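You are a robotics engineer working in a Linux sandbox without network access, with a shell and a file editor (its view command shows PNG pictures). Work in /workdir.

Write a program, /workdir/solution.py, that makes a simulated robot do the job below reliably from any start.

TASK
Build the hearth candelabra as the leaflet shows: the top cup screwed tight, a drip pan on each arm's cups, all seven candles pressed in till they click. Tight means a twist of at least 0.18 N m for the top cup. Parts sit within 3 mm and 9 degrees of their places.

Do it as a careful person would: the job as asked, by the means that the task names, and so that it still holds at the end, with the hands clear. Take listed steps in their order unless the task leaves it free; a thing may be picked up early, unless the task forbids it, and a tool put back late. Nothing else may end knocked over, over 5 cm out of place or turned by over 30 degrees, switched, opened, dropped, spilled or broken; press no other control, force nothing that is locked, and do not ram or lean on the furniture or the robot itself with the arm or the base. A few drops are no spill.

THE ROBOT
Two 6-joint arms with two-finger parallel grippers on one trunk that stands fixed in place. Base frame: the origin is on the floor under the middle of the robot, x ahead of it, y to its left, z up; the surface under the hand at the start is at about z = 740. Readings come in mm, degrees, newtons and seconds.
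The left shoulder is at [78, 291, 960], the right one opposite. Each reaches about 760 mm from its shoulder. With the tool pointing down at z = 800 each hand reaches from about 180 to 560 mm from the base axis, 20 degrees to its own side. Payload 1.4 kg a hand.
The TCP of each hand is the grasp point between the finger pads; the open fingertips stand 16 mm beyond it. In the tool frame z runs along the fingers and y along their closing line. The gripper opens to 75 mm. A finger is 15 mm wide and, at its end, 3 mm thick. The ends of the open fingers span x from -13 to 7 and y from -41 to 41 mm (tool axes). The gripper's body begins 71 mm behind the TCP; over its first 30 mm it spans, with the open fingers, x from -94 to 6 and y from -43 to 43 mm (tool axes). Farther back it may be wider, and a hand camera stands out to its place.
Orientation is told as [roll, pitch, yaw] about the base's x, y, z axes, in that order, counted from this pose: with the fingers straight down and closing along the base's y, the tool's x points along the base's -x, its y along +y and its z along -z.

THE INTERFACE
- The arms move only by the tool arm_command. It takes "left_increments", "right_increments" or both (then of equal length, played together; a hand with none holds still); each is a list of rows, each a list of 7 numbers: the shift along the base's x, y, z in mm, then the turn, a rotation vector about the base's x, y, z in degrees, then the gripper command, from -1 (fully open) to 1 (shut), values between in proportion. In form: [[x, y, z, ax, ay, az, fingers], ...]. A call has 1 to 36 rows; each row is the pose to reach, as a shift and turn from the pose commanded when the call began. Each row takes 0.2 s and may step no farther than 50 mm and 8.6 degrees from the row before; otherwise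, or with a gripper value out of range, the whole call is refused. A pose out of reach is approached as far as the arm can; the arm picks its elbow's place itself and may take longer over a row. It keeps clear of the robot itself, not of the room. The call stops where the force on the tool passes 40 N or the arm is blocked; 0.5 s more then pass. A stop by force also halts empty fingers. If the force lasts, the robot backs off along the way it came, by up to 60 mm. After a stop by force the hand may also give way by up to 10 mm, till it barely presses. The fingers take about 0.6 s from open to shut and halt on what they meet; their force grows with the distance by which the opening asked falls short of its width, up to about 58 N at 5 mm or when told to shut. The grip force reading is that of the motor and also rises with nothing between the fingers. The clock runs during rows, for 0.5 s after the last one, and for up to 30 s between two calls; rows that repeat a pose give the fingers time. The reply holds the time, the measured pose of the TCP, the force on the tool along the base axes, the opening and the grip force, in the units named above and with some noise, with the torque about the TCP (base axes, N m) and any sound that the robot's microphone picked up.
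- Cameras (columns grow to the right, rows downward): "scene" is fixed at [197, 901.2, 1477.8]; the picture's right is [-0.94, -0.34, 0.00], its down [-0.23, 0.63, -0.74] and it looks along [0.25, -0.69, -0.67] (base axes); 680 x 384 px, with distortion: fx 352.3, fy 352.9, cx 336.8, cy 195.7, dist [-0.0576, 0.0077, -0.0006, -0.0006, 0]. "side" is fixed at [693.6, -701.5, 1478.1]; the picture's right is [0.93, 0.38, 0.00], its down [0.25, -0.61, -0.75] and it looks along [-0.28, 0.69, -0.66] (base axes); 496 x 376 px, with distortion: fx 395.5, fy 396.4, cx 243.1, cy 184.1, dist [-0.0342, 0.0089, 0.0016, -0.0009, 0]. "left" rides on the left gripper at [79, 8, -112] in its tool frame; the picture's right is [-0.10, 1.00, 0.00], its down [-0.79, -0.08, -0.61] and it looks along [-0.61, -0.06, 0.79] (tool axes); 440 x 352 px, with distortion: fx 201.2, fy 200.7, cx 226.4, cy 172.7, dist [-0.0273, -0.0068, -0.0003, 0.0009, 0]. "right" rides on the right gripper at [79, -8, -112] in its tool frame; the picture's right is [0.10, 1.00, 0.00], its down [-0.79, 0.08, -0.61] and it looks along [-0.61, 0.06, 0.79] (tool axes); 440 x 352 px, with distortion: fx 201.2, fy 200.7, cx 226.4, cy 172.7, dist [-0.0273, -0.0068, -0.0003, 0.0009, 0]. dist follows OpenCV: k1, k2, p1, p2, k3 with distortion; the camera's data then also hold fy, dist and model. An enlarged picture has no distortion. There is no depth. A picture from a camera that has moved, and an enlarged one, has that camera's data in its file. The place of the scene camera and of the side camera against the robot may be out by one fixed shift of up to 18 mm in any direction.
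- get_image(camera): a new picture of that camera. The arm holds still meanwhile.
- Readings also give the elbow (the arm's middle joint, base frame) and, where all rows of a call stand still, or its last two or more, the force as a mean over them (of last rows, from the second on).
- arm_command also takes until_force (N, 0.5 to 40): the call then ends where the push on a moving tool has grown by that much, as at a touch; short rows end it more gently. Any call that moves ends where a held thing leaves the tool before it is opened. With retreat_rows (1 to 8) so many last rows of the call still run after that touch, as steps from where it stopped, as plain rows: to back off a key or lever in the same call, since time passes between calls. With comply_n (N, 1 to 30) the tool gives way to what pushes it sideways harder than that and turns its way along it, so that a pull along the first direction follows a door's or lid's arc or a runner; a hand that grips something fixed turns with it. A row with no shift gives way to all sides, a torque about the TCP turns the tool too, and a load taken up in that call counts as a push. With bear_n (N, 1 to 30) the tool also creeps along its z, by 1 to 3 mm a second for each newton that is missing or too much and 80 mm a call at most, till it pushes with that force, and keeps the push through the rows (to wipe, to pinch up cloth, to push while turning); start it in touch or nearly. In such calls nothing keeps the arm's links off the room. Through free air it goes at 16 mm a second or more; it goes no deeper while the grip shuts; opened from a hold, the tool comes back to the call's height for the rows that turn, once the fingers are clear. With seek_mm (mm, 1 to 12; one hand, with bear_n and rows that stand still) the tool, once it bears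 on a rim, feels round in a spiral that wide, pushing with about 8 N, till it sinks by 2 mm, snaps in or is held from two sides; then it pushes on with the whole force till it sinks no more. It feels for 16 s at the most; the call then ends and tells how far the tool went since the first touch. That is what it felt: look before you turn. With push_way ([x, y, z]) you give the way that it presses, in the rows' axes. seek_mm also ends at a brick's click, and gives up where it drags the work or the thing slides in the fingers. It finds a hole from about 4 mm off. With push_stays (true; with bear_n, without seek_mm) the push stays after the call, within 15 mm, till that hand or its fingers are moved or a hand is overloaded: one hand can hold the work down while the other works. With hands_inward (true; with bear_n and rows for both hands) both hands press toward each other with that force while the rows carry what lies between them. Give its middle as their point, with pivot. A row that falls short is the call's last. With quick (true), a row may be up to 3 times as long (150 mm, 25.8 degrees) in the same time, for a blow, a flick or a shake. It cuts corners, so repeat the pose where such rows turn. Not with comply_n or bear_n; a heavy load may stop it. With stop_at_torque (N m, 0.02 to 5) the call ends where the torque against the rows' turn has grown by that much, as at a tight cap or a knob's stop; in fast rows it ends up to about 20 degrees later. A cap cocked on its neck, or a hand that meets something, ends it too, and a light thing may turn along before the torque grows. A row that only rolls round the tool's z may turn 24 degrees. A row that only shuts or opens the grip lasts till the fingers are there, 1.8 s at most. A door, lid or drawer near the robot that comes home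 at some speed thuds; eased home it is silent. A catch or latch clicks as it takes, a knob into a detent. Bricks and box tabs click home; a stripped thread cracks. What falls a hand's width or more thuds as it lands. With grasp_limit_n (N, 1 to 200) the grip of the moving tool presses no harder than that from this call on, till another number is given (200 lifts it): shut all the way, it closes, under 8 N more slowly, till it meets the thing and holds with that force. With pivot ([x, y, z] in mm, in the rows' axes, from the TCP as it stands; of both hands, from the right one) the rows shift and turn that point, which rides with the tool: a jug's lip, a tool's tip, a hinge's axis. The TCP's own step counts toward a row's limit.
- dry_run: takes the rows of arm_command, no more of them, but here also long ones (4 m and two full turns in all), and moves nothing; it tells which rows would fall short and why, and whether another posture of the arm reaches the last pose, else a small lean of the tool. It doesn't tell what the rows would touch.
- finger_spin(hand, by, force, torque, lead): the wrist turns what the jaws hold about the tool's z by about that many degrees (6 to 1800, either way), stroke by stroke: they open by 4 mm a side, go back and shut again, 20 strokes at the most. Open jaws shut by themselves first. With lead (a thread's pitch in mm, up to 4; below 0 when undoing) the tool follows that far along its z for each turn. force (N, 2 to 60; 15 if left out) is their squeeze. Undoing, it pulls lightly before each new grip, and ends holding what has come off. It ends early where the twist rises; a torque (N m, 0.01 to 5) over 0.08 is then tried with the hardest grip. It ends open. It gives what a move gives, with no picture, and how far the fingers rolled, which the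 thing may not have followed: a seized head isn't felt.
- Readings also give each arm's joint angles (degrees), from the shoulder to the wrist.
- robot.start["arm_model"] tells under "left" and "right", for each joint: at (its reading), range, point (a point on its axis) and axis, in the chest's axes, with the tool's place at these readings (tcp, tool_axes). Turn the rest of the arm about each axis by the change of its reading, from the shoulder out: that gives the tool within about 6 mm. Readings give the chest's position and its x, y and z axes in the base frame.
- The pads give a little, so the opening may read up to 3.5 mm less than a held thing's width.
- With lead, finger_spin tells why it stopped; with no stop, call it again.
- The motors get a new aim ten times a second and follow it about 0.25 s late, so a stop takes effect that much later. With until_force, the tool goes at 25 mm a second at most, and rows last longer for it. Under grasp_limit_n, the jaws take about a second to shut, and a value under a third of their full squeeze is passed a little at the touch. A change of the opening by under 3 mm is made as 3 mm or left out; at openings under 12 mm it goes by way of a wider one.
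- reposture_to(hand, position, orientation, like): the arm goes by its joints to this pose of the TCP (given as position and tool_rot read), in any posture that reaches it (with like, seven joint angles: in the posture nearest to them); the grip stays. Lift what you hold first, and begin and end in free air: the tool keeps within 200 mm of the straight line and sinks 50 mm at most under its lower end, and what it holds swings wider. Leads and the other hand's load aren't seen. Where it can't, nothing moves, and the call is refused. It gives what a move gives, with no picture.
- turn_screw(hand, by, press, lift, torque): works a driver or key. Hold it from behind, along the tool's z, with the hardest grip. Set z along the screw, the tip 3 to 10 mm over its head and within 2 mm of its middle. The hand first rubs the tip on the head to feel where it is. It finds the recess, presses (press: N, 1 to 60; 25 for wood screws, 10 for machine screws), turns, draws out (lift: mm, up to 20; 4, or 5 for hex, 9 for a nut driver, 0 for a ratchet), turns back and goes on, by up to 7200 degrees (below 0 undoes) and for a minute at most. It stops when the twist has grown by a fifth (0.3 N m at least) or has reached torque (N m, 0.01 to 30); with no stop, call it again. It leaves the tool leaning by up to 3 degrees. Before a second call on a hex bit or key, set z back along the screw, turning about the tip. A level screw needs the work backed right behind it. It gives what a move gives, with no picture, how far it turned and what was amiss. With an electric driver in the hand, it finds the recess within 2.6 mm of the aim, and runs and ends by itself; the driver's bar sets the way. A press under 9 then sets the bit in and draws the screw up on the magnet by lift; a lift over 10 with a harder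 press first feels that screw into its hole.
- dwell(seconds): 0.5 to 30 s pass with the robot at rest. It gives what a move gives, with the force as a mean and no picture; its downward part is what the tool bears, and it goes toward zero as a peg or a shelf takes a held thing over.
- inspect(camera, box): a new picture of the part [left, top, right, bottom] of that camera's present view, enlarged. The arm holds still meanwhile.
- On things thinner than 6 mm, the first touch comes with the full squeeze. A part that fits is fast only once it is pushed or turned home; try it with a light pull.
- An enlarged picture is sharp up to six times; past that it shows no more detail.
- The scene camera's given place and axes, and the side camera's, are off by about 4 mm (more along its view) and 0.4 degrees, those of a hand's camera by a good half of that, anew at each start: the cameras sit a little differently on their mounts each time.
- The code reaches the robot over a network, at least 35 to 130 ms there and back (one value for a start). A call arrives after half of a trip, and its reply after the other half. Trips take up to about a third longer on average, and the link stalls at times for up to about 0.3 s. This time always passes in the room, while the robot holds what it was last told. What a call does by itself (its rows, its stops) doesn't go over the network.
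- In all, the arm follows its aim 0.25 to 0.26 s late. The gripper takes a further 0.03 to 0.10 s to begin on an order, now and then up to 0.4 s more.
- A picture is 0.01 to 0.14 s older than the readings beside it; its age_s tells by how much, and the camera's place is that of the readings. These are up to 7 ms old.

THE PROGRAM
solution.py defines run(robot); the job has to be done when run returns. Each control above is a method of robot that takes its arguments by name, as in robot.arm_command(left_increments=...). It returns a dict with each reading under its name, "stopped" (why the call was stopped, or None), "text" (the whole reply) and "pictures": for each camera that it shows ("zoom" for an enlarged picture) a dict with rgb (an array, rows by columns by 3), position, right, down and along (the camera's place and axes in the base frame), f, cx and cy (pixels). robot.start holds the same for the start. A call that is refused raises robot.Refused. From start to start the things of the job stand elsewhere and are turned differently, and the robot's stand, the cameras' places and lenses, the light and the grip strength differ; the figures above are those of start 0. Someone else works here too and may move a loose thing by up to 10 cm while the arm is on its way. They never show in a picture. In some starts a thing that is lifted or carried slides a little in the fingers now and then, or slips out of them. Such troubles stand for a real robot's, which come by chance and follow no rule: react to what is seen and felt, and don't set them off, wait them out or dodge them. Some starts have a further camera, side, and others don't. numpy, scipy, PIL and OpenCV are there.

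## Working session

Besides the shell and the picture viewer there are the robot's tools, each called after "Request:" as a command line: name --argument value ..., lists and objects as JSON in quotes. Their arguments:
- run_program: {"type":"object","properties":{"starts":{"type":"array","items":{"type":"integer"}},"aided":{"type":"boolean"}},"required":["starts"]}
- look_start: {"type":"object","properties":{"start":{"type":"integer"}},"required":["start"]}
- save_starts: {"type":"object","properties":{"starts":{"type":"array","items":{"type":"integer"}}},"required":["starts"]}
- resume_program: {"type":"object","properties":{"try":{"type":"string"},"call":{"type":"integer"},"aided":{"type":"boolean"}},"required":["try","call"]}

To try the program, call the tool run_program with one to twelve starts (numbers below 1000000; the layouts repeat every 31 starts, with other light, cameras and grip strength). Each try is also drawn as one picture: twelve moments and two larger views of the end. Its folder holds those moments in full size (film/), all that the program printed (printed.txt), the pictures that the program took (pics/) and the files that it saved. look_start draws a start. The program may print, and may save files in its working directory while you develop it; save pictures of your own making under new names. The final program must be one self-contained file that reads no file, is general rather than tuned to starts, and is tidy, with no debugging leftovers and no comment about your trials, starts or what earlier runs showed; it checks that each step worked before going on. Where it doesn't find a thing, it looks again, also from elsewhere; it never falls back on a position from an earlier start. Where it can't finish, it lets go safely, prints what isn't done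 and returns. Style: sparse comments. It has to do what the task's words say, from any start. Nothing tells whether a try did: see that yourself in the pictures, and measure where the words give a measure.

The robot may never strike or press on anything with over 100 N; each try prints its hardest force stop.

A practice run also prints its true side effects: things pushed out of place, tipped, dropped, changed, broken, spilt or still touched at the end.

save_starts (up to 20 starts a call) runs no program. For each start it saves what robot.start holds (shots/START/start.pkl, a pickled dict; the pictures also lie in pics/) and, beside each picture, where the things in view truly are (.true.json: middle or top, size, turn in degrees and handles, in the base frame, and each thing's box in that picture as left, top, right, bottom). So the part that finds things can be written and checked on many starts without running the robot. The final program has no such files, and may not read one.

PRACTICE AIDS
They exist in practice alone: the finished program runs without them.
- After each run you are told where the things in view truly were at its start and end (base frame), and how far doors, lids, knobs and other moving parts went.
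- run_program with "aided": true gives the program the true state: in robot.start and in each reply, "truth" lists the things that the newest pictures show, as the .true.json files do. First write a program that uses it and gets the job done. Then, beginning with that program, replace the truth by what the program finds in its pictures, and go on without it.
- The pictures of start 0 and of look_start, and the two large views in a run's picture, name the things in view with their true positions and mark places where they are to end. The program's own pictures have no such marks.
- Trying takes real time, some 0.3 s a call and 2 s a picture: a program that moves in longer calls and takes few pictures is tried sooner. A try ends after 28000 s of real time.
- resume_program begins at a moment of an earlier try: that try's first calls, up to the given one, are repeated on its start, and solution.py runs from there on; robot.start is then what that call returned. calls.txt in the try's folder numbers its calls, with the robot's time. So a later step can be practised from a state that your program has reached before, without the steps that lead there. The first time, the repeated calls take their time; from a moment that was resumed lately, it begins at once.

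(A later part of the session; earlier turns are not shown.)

```bash
cd /workdir && awk -F'[][ ]' '$2>=195 && $2<=300' runs/028_start90/notes.txt | cut -c1-165 | head -120
```

```text
[195 392s]   fit foot sup 0.80 n 454 d [-0.7  0.7 -0.   0.2  0.2 -0.5] sd [10.9 10.8  1.2  0.3  0.4  5. ]
[195 392s] SNAP 195 
[195 392s] FIT sleeve 1 [361.1  328.32 754.  ] left -1.61 0.44
[197 399s]     resync l
[197 399s]     travel l [363. 328. 802.] err [ 3.6 -1.2  3.2  0.4 -0.9  0.3] F [-1. -0. -0.]
[198 399s]   fit sleeve sup 0.69 n 409 d [-0.3  2.2  0.9  0.2  0.4  0. ] sd [ 2.9  2.5  1.2  0.3  0.4 20.1]
[199 400s]     slide l [364. 330. 794.] err [ 0.8  0.  -0.4  0.2 -0.5 -0.1] F [-2. -1.  0.]
[200 403s]     slide l [364. 330. 762.] err [ 1.  -0.4 -1.   0.2 -0.5 -0.1] F [-0.  1.  0.]
[201 405s]     fingers l 0 w 24.10
[202 408s]     slide l [365. 330. 801.] err [ 1.4  0.4 -3.9  0.1 -0.2 -0. ] F [ 2. -0. -2.]
[203 408s]   fit sleeve sup 0.79 n 439 d [-0.4 -0.   0.3 -0.   0.3  0. ] sd [2.1 0.6 2.1 1.5 3.  1.5]
[205 416s]     resync l
[205 416s]     travel l [332. 158. 948.] err [-0.4 -0.2  0.4 -0.6 -0.1  0.5] F [-0.  0. -0.]
[206 416s]   fit sleeve sup 0.87 n 468 d [ 0.  -0.  -0.1 -0.   0.  -0. ] sd [0.4 0.6 0.8 0.9 0.7 1.6]
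[207 416s]   fit foot sup 0.80 n 555 d [-1.3  3.   0.2  0.3  0.3  0.7] sd [2.2 2.2 1.2 0.4 0.4 1.5]
[207 416s]   aim [ 0.58 -2.79  8.34 -0.93 -0.31 -0.13] [0.44 0.45 0.77 0.32 0.32 1.72]
[208 420s]     settle l [331. 158. 940.] err [ 0.4  0.2 -0.4  0.1 -0.1  0. ] F [ 1.  1. -0.]
[209 420s]   fit sleeve sup 0.86 n 468 d [-0. -0.  0. -0.  0. -0.] sd [0.4 0.6 0.8 0.9 0.7 1.7]
[210 420s]   fit foot sup 0.81 n 541 d [-0.2  1.3  0.2 -0.   0.2  0.4] sd [1.2 1.2 0.9 0.3 0.3 0.7]
[210 420s]   aim [ 0.49 -0.86 -0.43 -0.07 -0.2  -0.23] [0.33 0.34 0.7  0.3  0.29 1.74]
[211 424s]     slide l [332. 159. 924.] err [ 0.3 -0.5  0.7 -0.1 -0.3 -0.2] F [-1.  0. -1.]
[211 424s]   stage 164.00 [ -0.25  -0.59 164.67]
[212 427s]     slide l [332. 159. 903.] err [-0.1 -0.   0.8  0.  -0.1  0. ] F [-2.  0. -1.]
[212 427s]   stage 143.00 [ -0.03   0.02 143.79]
[213 434s]     slide l [331. 159. 809.] err [-0.7 -0.4  1.1  0.1  0.   0. ] F [ 0.  1. -1.]
[213 434s]   stage 49.00 [-0.7  0.4 50.1]
[215 436s]     fingers l 41.00 w 40.90
[216 441s]     slide l [331. 158. 948.] err [ 2.6 -2.2  0.6 -0.1 -0.3  0. ] F [ 0.  0. -1.]
[217 441s]   fit sleeve sup 0.65 n 183 d [-1.7  0.7  0.3  0.3  0.  -0. ] sd [2.  2.  1.2 1.2 1.2 2.1]
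[217 441s]   seated sleeve 1 [-0.08  0.1   0.04] 1.00
[217 441s] SNAP 217 
[217 441s] FIT long arm [599.21 484.44 760.  ] left -3.68 2.50
[219 449s]     resync l
[219 449s]     travel l [564. 484. 804.] err [ 1.6 -1.   7.1  0.6 -0.6 -0.2] F [-2. -1.  1.]
[220 449s]   fit long arm sup 0.76 n 420 d [0.8 4.  3.2 0.7 0.5 0.3] sd [3.1 3.1 2.1 0.4 0.4 1.5]
[221 451s]     slide l [565. 486. 796.] err [ 4.4  0.3  7.1  0.4 -0.9 -0.3] F [1. 0. 1.]
[222 455s]     settle l [565. 486. 796.] err [ 0.2 -1.4  1.6  0.1 -0.3 -0.1] F [-1. -0.  0.]
[223 458s]     slide l [565. 486. 759.] err [ 0.6 -1.1  2.2  0.1 -0.2 -0.1] F [-3. -1.  1.]
[224 462s]     settle l [565. 486. 759.] err [-1.1 -0.4 -0.2 -0.1  0.2 -0.1] F [-1. -0. -0.]
[225 464s]     fingers l 0 w 11.50
[226 467s]     slide l [564. 485. 799.] err [ -4.5  -2.5 -10.   -0.5   1.1  -0. ] F [ 2.  0. -4.]
[227 467s]   fit long arm* sup 0.75 n 199 d [ 0.9  0.1  1.1 -0.3 -0.4  0.1] sd [2.1 0.6 2.  1.5 3.  1.5]
[230 476s]     resync l
[230 476s]     travel l [315. 130. 946.] err [-1.1 -2.1 -1.6 -0.8  0.7  0.2] F [ 0. -0. -4.]
[231 478s]     slide l [287. 143. 949.] err [-2.1 -1.6  0.2 -0.5  0.6  0.2] F [ 0.  0. -3.]
[232 478s]   fit long arm* sup 0.72 n 207 d [-0.1 -0.1 -3.7 -3.2  2.4 -0. ] sd [0.6 0.9 0.8 1.  0.8 0.6]
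[233 478s]   fit foot sup 0.45 n 80 d [-0.3  1.2  0.  -0.1 -0.1  0.1] sd [2.1 2.1 1.2 0.4 0.4 1. ]
[234 478s]   fit foot sup 0.15 n 39 d [-13.1 -47.9  -0.6  -0.    0.1  -0.1] sd [12.2 12.2  1.2  0.4  0.4  1. ]
[235 482s]     slide l [ 285.  141. 1000.] err [  3.8  -3.  -13.6  -0.9  -0.9  -0. ] F [ 1. -0. -3.]
[236 482s]   fit foot sup 0.00 n 0 d [0. 0. 0. 0. 0. 0.] sd [2.3 2.3 1.3 0.4 0.4 1. ]
[237 482s]   fit foot sup 0.11 n 234 d [151.6 -54.4   1.   -0.3  -0.2  -5.7] sd [40.1 40.1  1.3  0.4  0.4 15. ]
[239 488s]     resync l
[239 488s]     travel l [318. 169. 959.] err [-3.2 -0.7  0.9  0.3  0.8  0.4] F [-1. -0. -4.]
[240 488s]   fit foot sup 0.71 n 83 d [ 0.4 -1.3  0.5 -0.1 -0.1 -0.1] sd [2.2 1.9 1.3 0.4 0.4 1. ]
[242 494s]     resync l
[242 494s]     travel l [314. 129. 947.] err [-2.6 -2.   1.4 -0.8  0.7 -0.3] F [-1.  1. -3.]
[243 496s]     slide l [286. 143. 953.] err [-1.5 -0.4  0.5 -0.4  0.6  0. ] F [-0. -0. -4.]
[244 496s]   fit long arm* sup 0.74 n 205 d [ 0.2  0.4 -3.7 -3.5  2.1 -0.1] sd [0.5 0.8 0.7 1.  0.7 0.6]
[245 496s]   fit foot sup 0.00 n 0 d [-0.7 -2.8  0.6 -0.5  0.3 -0.1] sd [2.1 2.1 1.2 0.4 0.4 1.3]
[246 496s]   fit foot sup 0.18 n 33 d [-15.3  21.4  -0.1   0.2   0.2   0. ] sd [12.2 12.2  1.2  0.4  0.4  1.3]
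[247 499s]     slide l [ 284.  142. 1004.] err [  5.2  -4.  -21.1  -1.2  -1.1   0.1] F [-0.  0. -4.]
[248 499s]   fit foot sup 0.00 n 0 d [0. 0. 0. 0. 0. 0.] sd [2.2 2.2 1.3 0.4 0.4 1.3]
[249 499s]   fit foot sup 0.00 n 0 d [0. 0. 0. 0. 0. 0.] sd [40.1 40.1  1.3  0.4  0.4 15.1]
[251 505s]     resync l
[251 505s]     travel l [318. 169. 959.] err [-4.8  0.8 -1.5  0.6  0.8  0.4] F [-1.  0. -5.]
[252 505s]   fit foot sup 0.89 n 58 d [ 0.1 -0.7  0.5 -0.1 -0.1 -0. ] sd [2.1 1.9 1.3 0.4 0.4 1.3]
[254 512s]     resync l
[254 512s]     travel l [314. 128. 948.] err [-0.9 -1.   2.2 -1.   0.4  0.1] F [-0.  0. -4.]
[255 514s]     slide l [287. 143. 955.] err [-1.6 -0.9  0.8 -0.3  0.4  0. ] F [-1.  0. -4.]
[256 514s]   fit long arm* sup 0.77 n 202 d [ 0.3  0.6 -0.4 -0.4  0.3 -0.1] sd [0.5 0.8 0.7 1.  0.7 0.6]
[257 514s]   fit foot sup 0.00 n 0 d [0. 0. 0. 0. 0. 0.] sd [2.1 2.2 1.3 0.5 0.5 1.5]
[258 514s]   fit foot sup 0.00 n 0 d [0. 0. 0. 0. 0. 0.] sd [12.2 12.2  1.3  0.5  0.5  1.5]
[259 516s]     slide l [ 285.  142. 1006.] err [  5.5  -5.3 -28.2  -1.6  -1.4  -0.4] F [ 1.  1. -3.]
[260 516s]   fit foot sup 0.00 n 0 d [0. 0. 0. 0. 0. 0.] sd [2.2 2.3 1.3 0.5 0.5 1.5]
[261 516s]   fit foot sup 0.00 n 0 d [0. 0. 0. 0. 0. 0.] sd [40.1 40.1  1.3  0.5  0.5 15.1]
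[263 522s]     resync l
[263 522s]     travel l [318. 169. 959.] err [-3.9  0.5  0.9  0.6  0.6 -0. ] F [ 1. -0. -3.]
[264 522s]   fit foot sup 0.89 n 59 d [ 0.1 -0.9  0.3 -0.  -0.1 -0.1] sd [2.1 1.9 1.3 0.4 0.4 1.5]
[264 522s] TROUBLE the long arm doesn't go on
[265 525s]     slide l [ 314.  170. 1000.] err [-4.1  2.3 -1.6  0.4  0.6  0. ] F [-1.  1. -4.]
[266 525s]   fit long arm* sup 0.77 n 197 d [ 0.2 -0.1 -0.2  0.   0.1 -0.1] sd [0.8 0.4 0.8 0.7 1.  0.6]
[268 532s]     resync l
[268 532s]     travel l [363. 391. 790.] err [-2.3 -2.6 -1.  -0.3  0.9  0.2] F [-0. -0. -4.]
[269 532s]   fit long arm* sup 0.80 n 193 d [ 0.2 -0.1 -0.1 -0.1  0.   0. ] sd [0.9 0.3 0.7 0.6 1.  0.6]
[270 534s]     slide l [363. 391. 772.] err [-5.1 -1.8 -2.4 -0.3  1.2  0.1] F [-1. -1. -5.]
[271 538s]     settle l [363. 391. 772.] err [-0.8  0.9  0.2  0.1  0.5  0.3] F [ 0.  1. -3.]
[272 540s]     slide l [363. 391. 759.] err [ 0.4 -1.4  1.3 -0.3 -0.1 -0.1] F [-1. -1. -2.]
[274 542s]     fingers l 28.00 w 28.30
[275 545s]     slide l [363. 389. 804.] err [ 2.8  1.   0.7  0.2 -0.7 -0.1] F [ 1.  1. -1.]
[276 545s]   fit long arm sup 0.79 n 421 d [-1.1 -0.7  0.3 -0.3  0.1 -0. ] sd [11.  10.8  1.5  0.4  0.4  5. ]
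[276 545s] FIT long arm [399.61 378.1  760.  ] left -0.38 0.10
[278 552s]     resync l
[278 552s]     travel l [426. 370. 804.] err [ 2.7  1.2  3.3 -0.2 -1.   0.2] F [-0.  0.  0.]
[279 552s]   fit long arm sup 0.72 n 310 d [-2.2 -0.5  1.2  0.3  0.2  0. ] sd [3.  2.8 1.1 0.3 0.4 1.6]
[280 554s]     slide l [425. 370. 796.] err [-0.6 -0.   2.1 -0.1 -0.6  0.2] F [-1.  0. -0.]
[281 557s]     slide l [425. 370. 759.] err [ 1.1  0.2  1.8 -0.  -0.6  0.2] F [-1. -1.  0.]
[283 565s]     settle l [425. 370. 759.] err [ 2.5  0.1  0.2  0.1 -0.3 -0. ] F [ 1.  1. -0.]
[284 566s]     fingers l 0 w 11.50
[285 569s]     slide l [427. 369. 799.] err [-0.5  0.2 -1.6  0.1  0.3  0. ] F [ 0.  0. -5.]
[286 569s]   fit long arm* sup 0.77 n 336 d [-0.1 -0.   0.2  0.3 -0.4  0.3] sd [2.  0.8 2.1 1.7 2.9 1.5]
[288 576s]     resync l
[288 576s]     travel l [318. 135. 946.] err [-2.5 -2.5 -1.2 -0.6  0.8  0. ] F [ 1. -1. -4.]
[289 578s]     slide l [341. 117. 950.] err [-2.5  0.9  1.2 -0.   0.  -0.2] F [-2.  0. -4.]
[290 578s]   fit long arm* sup 0.78 n 362 d [ 0.  -0.1 -0.1 -0.1  0.2 -0.1] sd [0.4 0.6 0.8 1.  0.8 0.6]
[291 578s]   fit foot sup 0.77 n 446 d [-0.2  2.   0.1  0.4  0.  -0.4] sd [2.  2.  1.1 0.4 0.5 1.7]
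[291 578s]   aim [ 20.82 -18.61  12.04  -0.96   0.96   0.04] [0.5  0.51 0.77 0.41 0.41 0.8 ]
[292 581s]     slide l [318. 135. 946.] err [-1.8  0.1 -1.9 -0.3  0.5  0.1] F [ 0.  0. -4.]
[293 585s]     settle l [318. 135. 938.] err [-2.7 -0.5  0.4 -0.4  0.4 -0. ] F [-1.  0. -4.]
[294 585s]   fit long arm* sup 0.78 n 362 d [-0.  -0.  -0.  -0.1  0.   0. ] sd [0.4 0.6 0.8 1.  0.8 0.6]
[295 585s]   fit foot sup 0.86 n 323 d [-0.1  0.1  0.2  0.  -0.   0. ] sd [1.6 1.6 1.1 0.3 0.3 0.8]
[295 585s]   aim [-2.69 -0.72 -0.11 -0.51  0.39 -0.01] [0.34 0.37 0.72 0.39 0.39 0.71]
[296 590s]     settle l [318. 135. 938.] err [-0.1 -0.6  0.3 -0.1  0.2 -0.1] F [ 0.  0. -3.]
[297 590s]   fit long arm* sup 0.77 n 362 d [-0.  -0.  -0.1 -0.  -0.   0. ] sd [0.4 0.6 0.8 1.  0.8 0.6]
[298 590s]   fit foot sup 0.86 n 307 d [ 0.1  0.4 -0.   0.3 -0.  -0.1] sd [1.  1.  0.9 0.2 0.2 0.7]
[298 590s]   aim [-0.24 -0.91  0.13 -0.29  0.19 -0.03] [0.31 0.35 0.67 0.38 0.38 0.67]
[299 593s]     slide l [318. 135. 922.] err [-0.6 -1.3  0.3 -0.1  0.3 -0.2] F [ 0. -0. -4.]
[300 597s]     settle l [318. 135. 922.] err [-1.5  0.2 -0.1 -0.1  0.1 -0. ] F [ 0.  1. -2.]
[300 597s]   stage 164.00 [ -0.61   1.37 163.83]
```

```bash
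cd /workdir && export OMP_NUM_THREADS=1 OPENBLAS_NUM_THREADS=1 && cat tmp/fits.py tmp/ld.py && python3 tmp/fits.py 028_start90 233 240 245 257
```

```text
"""fits.py RUN n1 n2 ... | name : draws logged fits"""
from dev import *
load('src/a_geom.py','src/b_shapes.py','src/c_vision.py','src/d_parts.py')
KINDS={k.name:k for k in [v for v in list(globals().values()) if isinstance(v,Kind)]+ARMS}
def rundir(a): return sorted(glob.glob(f'/workdir/runs/{a}*'))[0] if not os.path.isdir(a) else a
def getfits(run):
    calls,fits=pickle.load(open(run+'/log.pkl','rb')); first=calls[0][0]
    return calls,fits
def picof(run,f):
    pic=Picture(readpic(picmap(run)[f['n']])); pic.T=f['cam']; return pic
@functools.lru_cache(None)
def picmap(run):
    calls,_=getfits(run); ns=[c[0] for c in calls if c[1] in('inspect','get_image')]
    fs=sorted((f for f in glob.glob(run+'/pics/*.png') if not os.path.basename(f).startswith('000')),key=lambda f:int(os.path.basename(f).split('_')[0]))
    return dict(zip(ns[::-1],fs[::-1]))
def solids_of(n): return KINDS[n].solids if n in KINDS else gripper_solids(75 if n=='gripper' else n[1])
def blockers_of(f): return [(solids_of(n),w) for n,w in f['blockers']]
if __name__=='__main__':
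    run=rundir(sys.argv[1]); calls,fits=getfits(run)
    sel=[f for f in fits if str(f['n']) in sys.argv[2:] or f['name'] in sys.argv[2:] or (sys.argv[2]=='bad' and f['support']<.5)][:12]
    k=1.5 if len(sel)<=4 else 1.2 if len(sel)<=6 else 1
    sheet([draw(picof(run,f),[(solids_of(f['name']),f['T'])],k,blockers_of(f)) for f in sel],2 if len(sel)<=4 else 3 if len(sel)<=9 else 4,labels=['%d %s %.2f'%(f['n'],f['name'],f['support']) for f in sel])
import sys,glob; sys.path.insert(0,'/workdir/tmp')
import fake,lay; g=fake.g; globals().update({k:v for k,v in g.items() if not k.startswith('__')})
def load(run,n=None):
    fs=sorted(glob.glob(f'/workdir/runs/{run}/snap_*.pkl'),key=lambda f:int(f.split('_')[-1][:-4])); f=fs[-1] if n is None else [x for x in fs if int(x.split('_')[-1][:-4])<=n][-1]
    r=fake.R(int(run.split('start')[1])%31); g['REC']=Rec(r); b=g['unsnap'](f); fake.R.bench=b; print(f); return b
```

View /workdir/tmp/a.png

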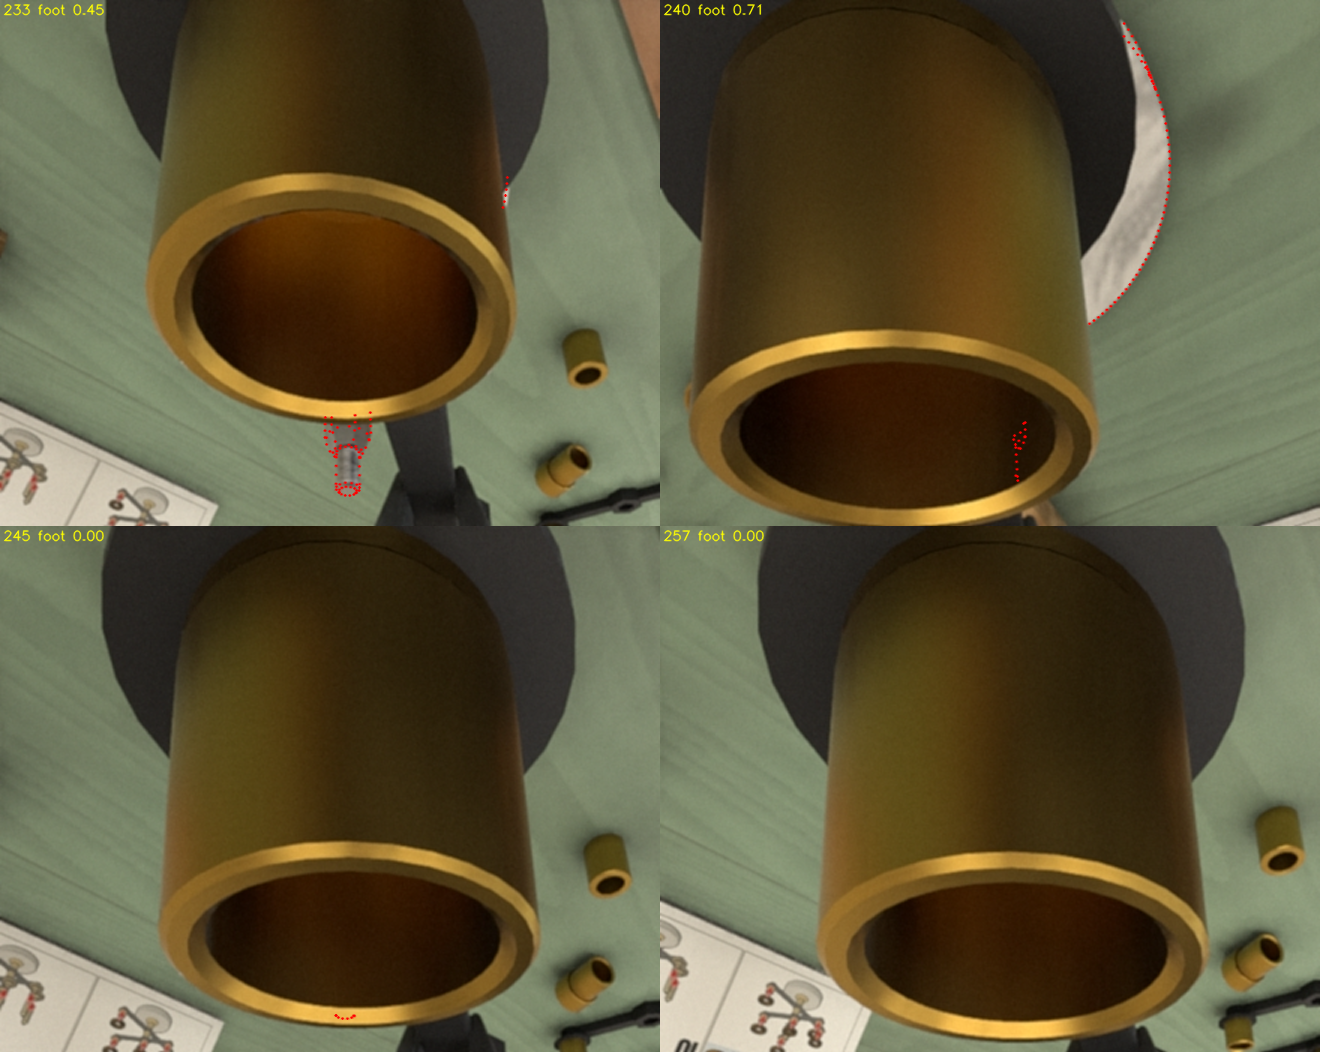

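```bash
cd /workdir && export OMP_NUM_THREADS=1 OPENBLAS_NUM_THREADS=1 && awk -F'[][ ]' '$2>=310 && $2<=352' runs/028_start73/notes.txt | grep -v "resync\|slide\|settle" | cut -c1-150 | head -40; cat tmp/idn.py | head -50
```

```text
[310 615s]   stage 118.00 [  0.07  -0.93 120.27]
[312 618s]     fingers l 41.00 w 41.00
[314 621s]   fit sleeve sup 0.82 n 333 d [ 1.2 -0.7  0.4  0.1 -0.1  0. ] sd [1.6 1.6 1.7 1.2 1.2 2.1]
[314 621s]   seated sleeve 3 [ 0.02 -0.12 -0.04] 1.00
[314 621s] SNAP 314 
[314 621s] FIT short arm [553.63 522.09 759.99] left -1.74 1.07
[317 631s]     travel l [570. 507. 804.] err [ 4.1 -0.2  7.1  0.3 -0.9  0. ] F [0. 0. 0.]
[318 631s]   fit short arm sup 0.77 n 514 d [ 0.8  2.1  1.   0.1 -0.3 -0. ] sd [3.1 2.9 1.8 0.4 0.4 1.6]
[324 650s]     fingers l 0 w 11.30
[326 653s]   fit short arm* sup 0.77 n 335 d [ 1.  -0.5  0.9 -0.1 -0.2 -0.2] sd [1.6 1.4 2.  2.3 2.4 1.5]
[329 662s]     travel l [354.  23. 947.] err [ 1.7  0.3  2.4  0.1  0.  -0.6] F [ 0. -0. -3.]
[331 664s]   fit short arm* sup 0.79 n 390 d [ 0.3 -0.  -1.6  0.  -2.1  0.1] sd [0.8 0.2 0.7 0.6 1.  0.6]
[332 664s]   fit foot sup 0.30 n 41 d [ 1.5  0.9  0.5 -0.  -0.1  0.1] sd [2.  2.  1.4 0.4 0.4 1. ]
[333 664s]   fit foot sup 0.17 n 122 d [47.9 -7.7  1.5 -0.2 -0.2  0.1] sd [12.2 12.2  1.4  0.4  0.4  1. ]
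[335 668s]   fit long arm sup 0.85 n 666 d [ 1.1  1.   0.  -0.2 -0.5  0.2] sd [2.2 2.3 1.5 0.7 0.7 1.2]
[337 671s]     travel l [354.  24. 947.] err [ 1.5  1.1  3.2  0.  -0.4 -0. ] F [-1.  1. -2.]
[339 673s]   fit short arm* sup 0.79 n 379 d [ 0.3 -0.  -0.2 -0.  -0.2  0.1] sd [0.7 0.2 0.7 0.6 1.  0.6]
[340 673s]   fit foot sup 0.34 n 45 d [ 1.   0.1  0.6 -0.  -0.1  0.1] sd [1.9 1.9 1.4 0.4 0.4 1. ]
[341 673s]   fit foot sup 0.23 n 128 d [47.3 -7.4  1.2  0.3 -0.2  0.1] sd [12.1 12.2  1.4  0.4  0.4  1. ]
[343 676s]   fit long arm sup 0.85 n 568 d [ 0.3  0.2  0.  -0.1 -0.1  0. ] sd [2.1 2.1 1.4 0.4 0.4 0.9]
[345 680s]     travel l [354.  24. 947.] err [ 1.4  1.2  3.5 -0.1 -0.6 -0.2] F [ 1.  0. -3.]
[347 682s]   fit short arm* sup 0.80 n 379 d [ 0.1 -0.  -0.1 -0.  -0.1  0. ] sd [0.7 0.2 0.7 0.6 1.  0.6]
[348 682s]   fit foot sup 0.32 n 43 d [ 0.7  0.3  0.4  0.  -0.1  0. ] sd [1.9 1.9 1.4 0.4 0.4 1. ]
[349 682s]   fit foot sup 0.23 n 128 d [46.6 -7.7  0.9 -0.  -0.2  0.1] sd [12.1 12.2  1.4  0.4  0.4  1. ]
[351 685s]   fit long arm sup 0.85 n 618 d [ 0.6  0.4 -0.2  0.1 -0.1  0.1] sd [2.1 2.2 1.4 0.4 0.4 0.9]
[351 685s] TROUBLE the short arm doesn't go on
from fits import *
import re
load('src/e_belief.py')
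TN={'long arm':'long iron arm','medium arm':'medium iron arm','short arm':'short iron arm','sleeve':'brass sleeve','top cup':'top cup','drip pan':'drip pan','candle':'dinner candle','foot':'candelabra foot'}
def iou(pic,mask,solids,T,blockers,mm=8):
    model=cover(pic,[(solids,T)]); shown=mask.astype(np.uint8)
    cv2.drawContours(shown, cv2.findContours(shown, cv2.RETR_EXTERNAL, cv2.CHAIN_APPROX_SIMPLE)[0], -1, 1, -1)
    near=morph(model,cv2.MORPH_DILATE,min(mm*pic.scale(T[:3,3]),30))&~cover(pic,blockers)
    return (near&model&(shown>0)).sum()/((near&(model|(shown>0))).sum()+1)
def iou2(pic,mask,solids,T,blockers,mm=8):
    model=cover(pic,[(solids,T)]); near=morph(model,cv2.MORPH_DILATE,min(mm*pic.scale(T[:3,3]),30))&~cover(pic,blockers)
    return (near&model&mask).sum()/((near&model).sum()+1), (near&~model&~mask).sum()/((near&~model).sum()+1)
def one(run):
    calls,fits=getfits(run); C={c[0]:c for c in calls}; rows=[]
    ns={int(m[1]) for m in re.finditer(r'\[(\d+) \d+s\]     match',open(run+'/notes.txt').read())}
    tint={}
    for n,name,k,r in calls:
        if name=='get_image' and k['camera'] not in tint:
            pic=Picture(readpic(picmap(run)[n])); x,y,_=np.moveaxis(pic.on_level(np.dstack(np.indices(pic.rgb.shape[:2])[::-1]),TABLE),2,0)
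            g=morph(cover(pic,[(gripper_solids(75),pic.T@inv(camera_mount(k['camera'])))]),cv2.MORPH_DILATE,4)
            tint[k['camera']]=np.median(tints(pic)[~g&(np.abs(x-450)<150)&(np.abs(y)<450)],0)
    for f in fits:
        if f['n'] not in ns or f['name']=='rack' or not C[f['n']][3].get('truth'): continue
        pic=picof(run,f); kind=KINDS[f['name']]; m=colour_masks(pic,tint[C[f['n']][2]['camera']]); bl=blockers_of(f)
        tr=C[f['n']][3]['truth']; tr=tr if isinstance(tr,list) else tr['things']; mid=apply(f['T'],kind.middle)
        ok=any(t['name']==TN[f['name']] and np.linalg.norm((np.array(t['centre'])-mid)[:2])<22 and abs(t['centre'][2]-mid[2])<25 for t in tr)
        up=round(f['T'][2,2]); ok=ok and (up==1 if f['name']!='top cup' else f['n']>200 or up==0)
        rows.append((run[-11:],f['n'],f['name'],up,ok,f['support'],iou(pic,m['pale' if kind is CANDLE else 'brass'],kind.patches,f['T'],bl),iou(pic,~m['table'],kind.solids,f['T'],bl),*iou2(pic,~m['table'],kind.solids,f['T'],bl)))
    return rows
if __name__=='__main__':
    from multiprocessing import Pool
    with Pool(2) as p: rows=sum(p.map(one,sorted(glob.glob('/workdir/runs/02[567]*'))),[])
    pickle.dump(rows,open('/workdir/tmp/idn.pkl','wb'))
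```

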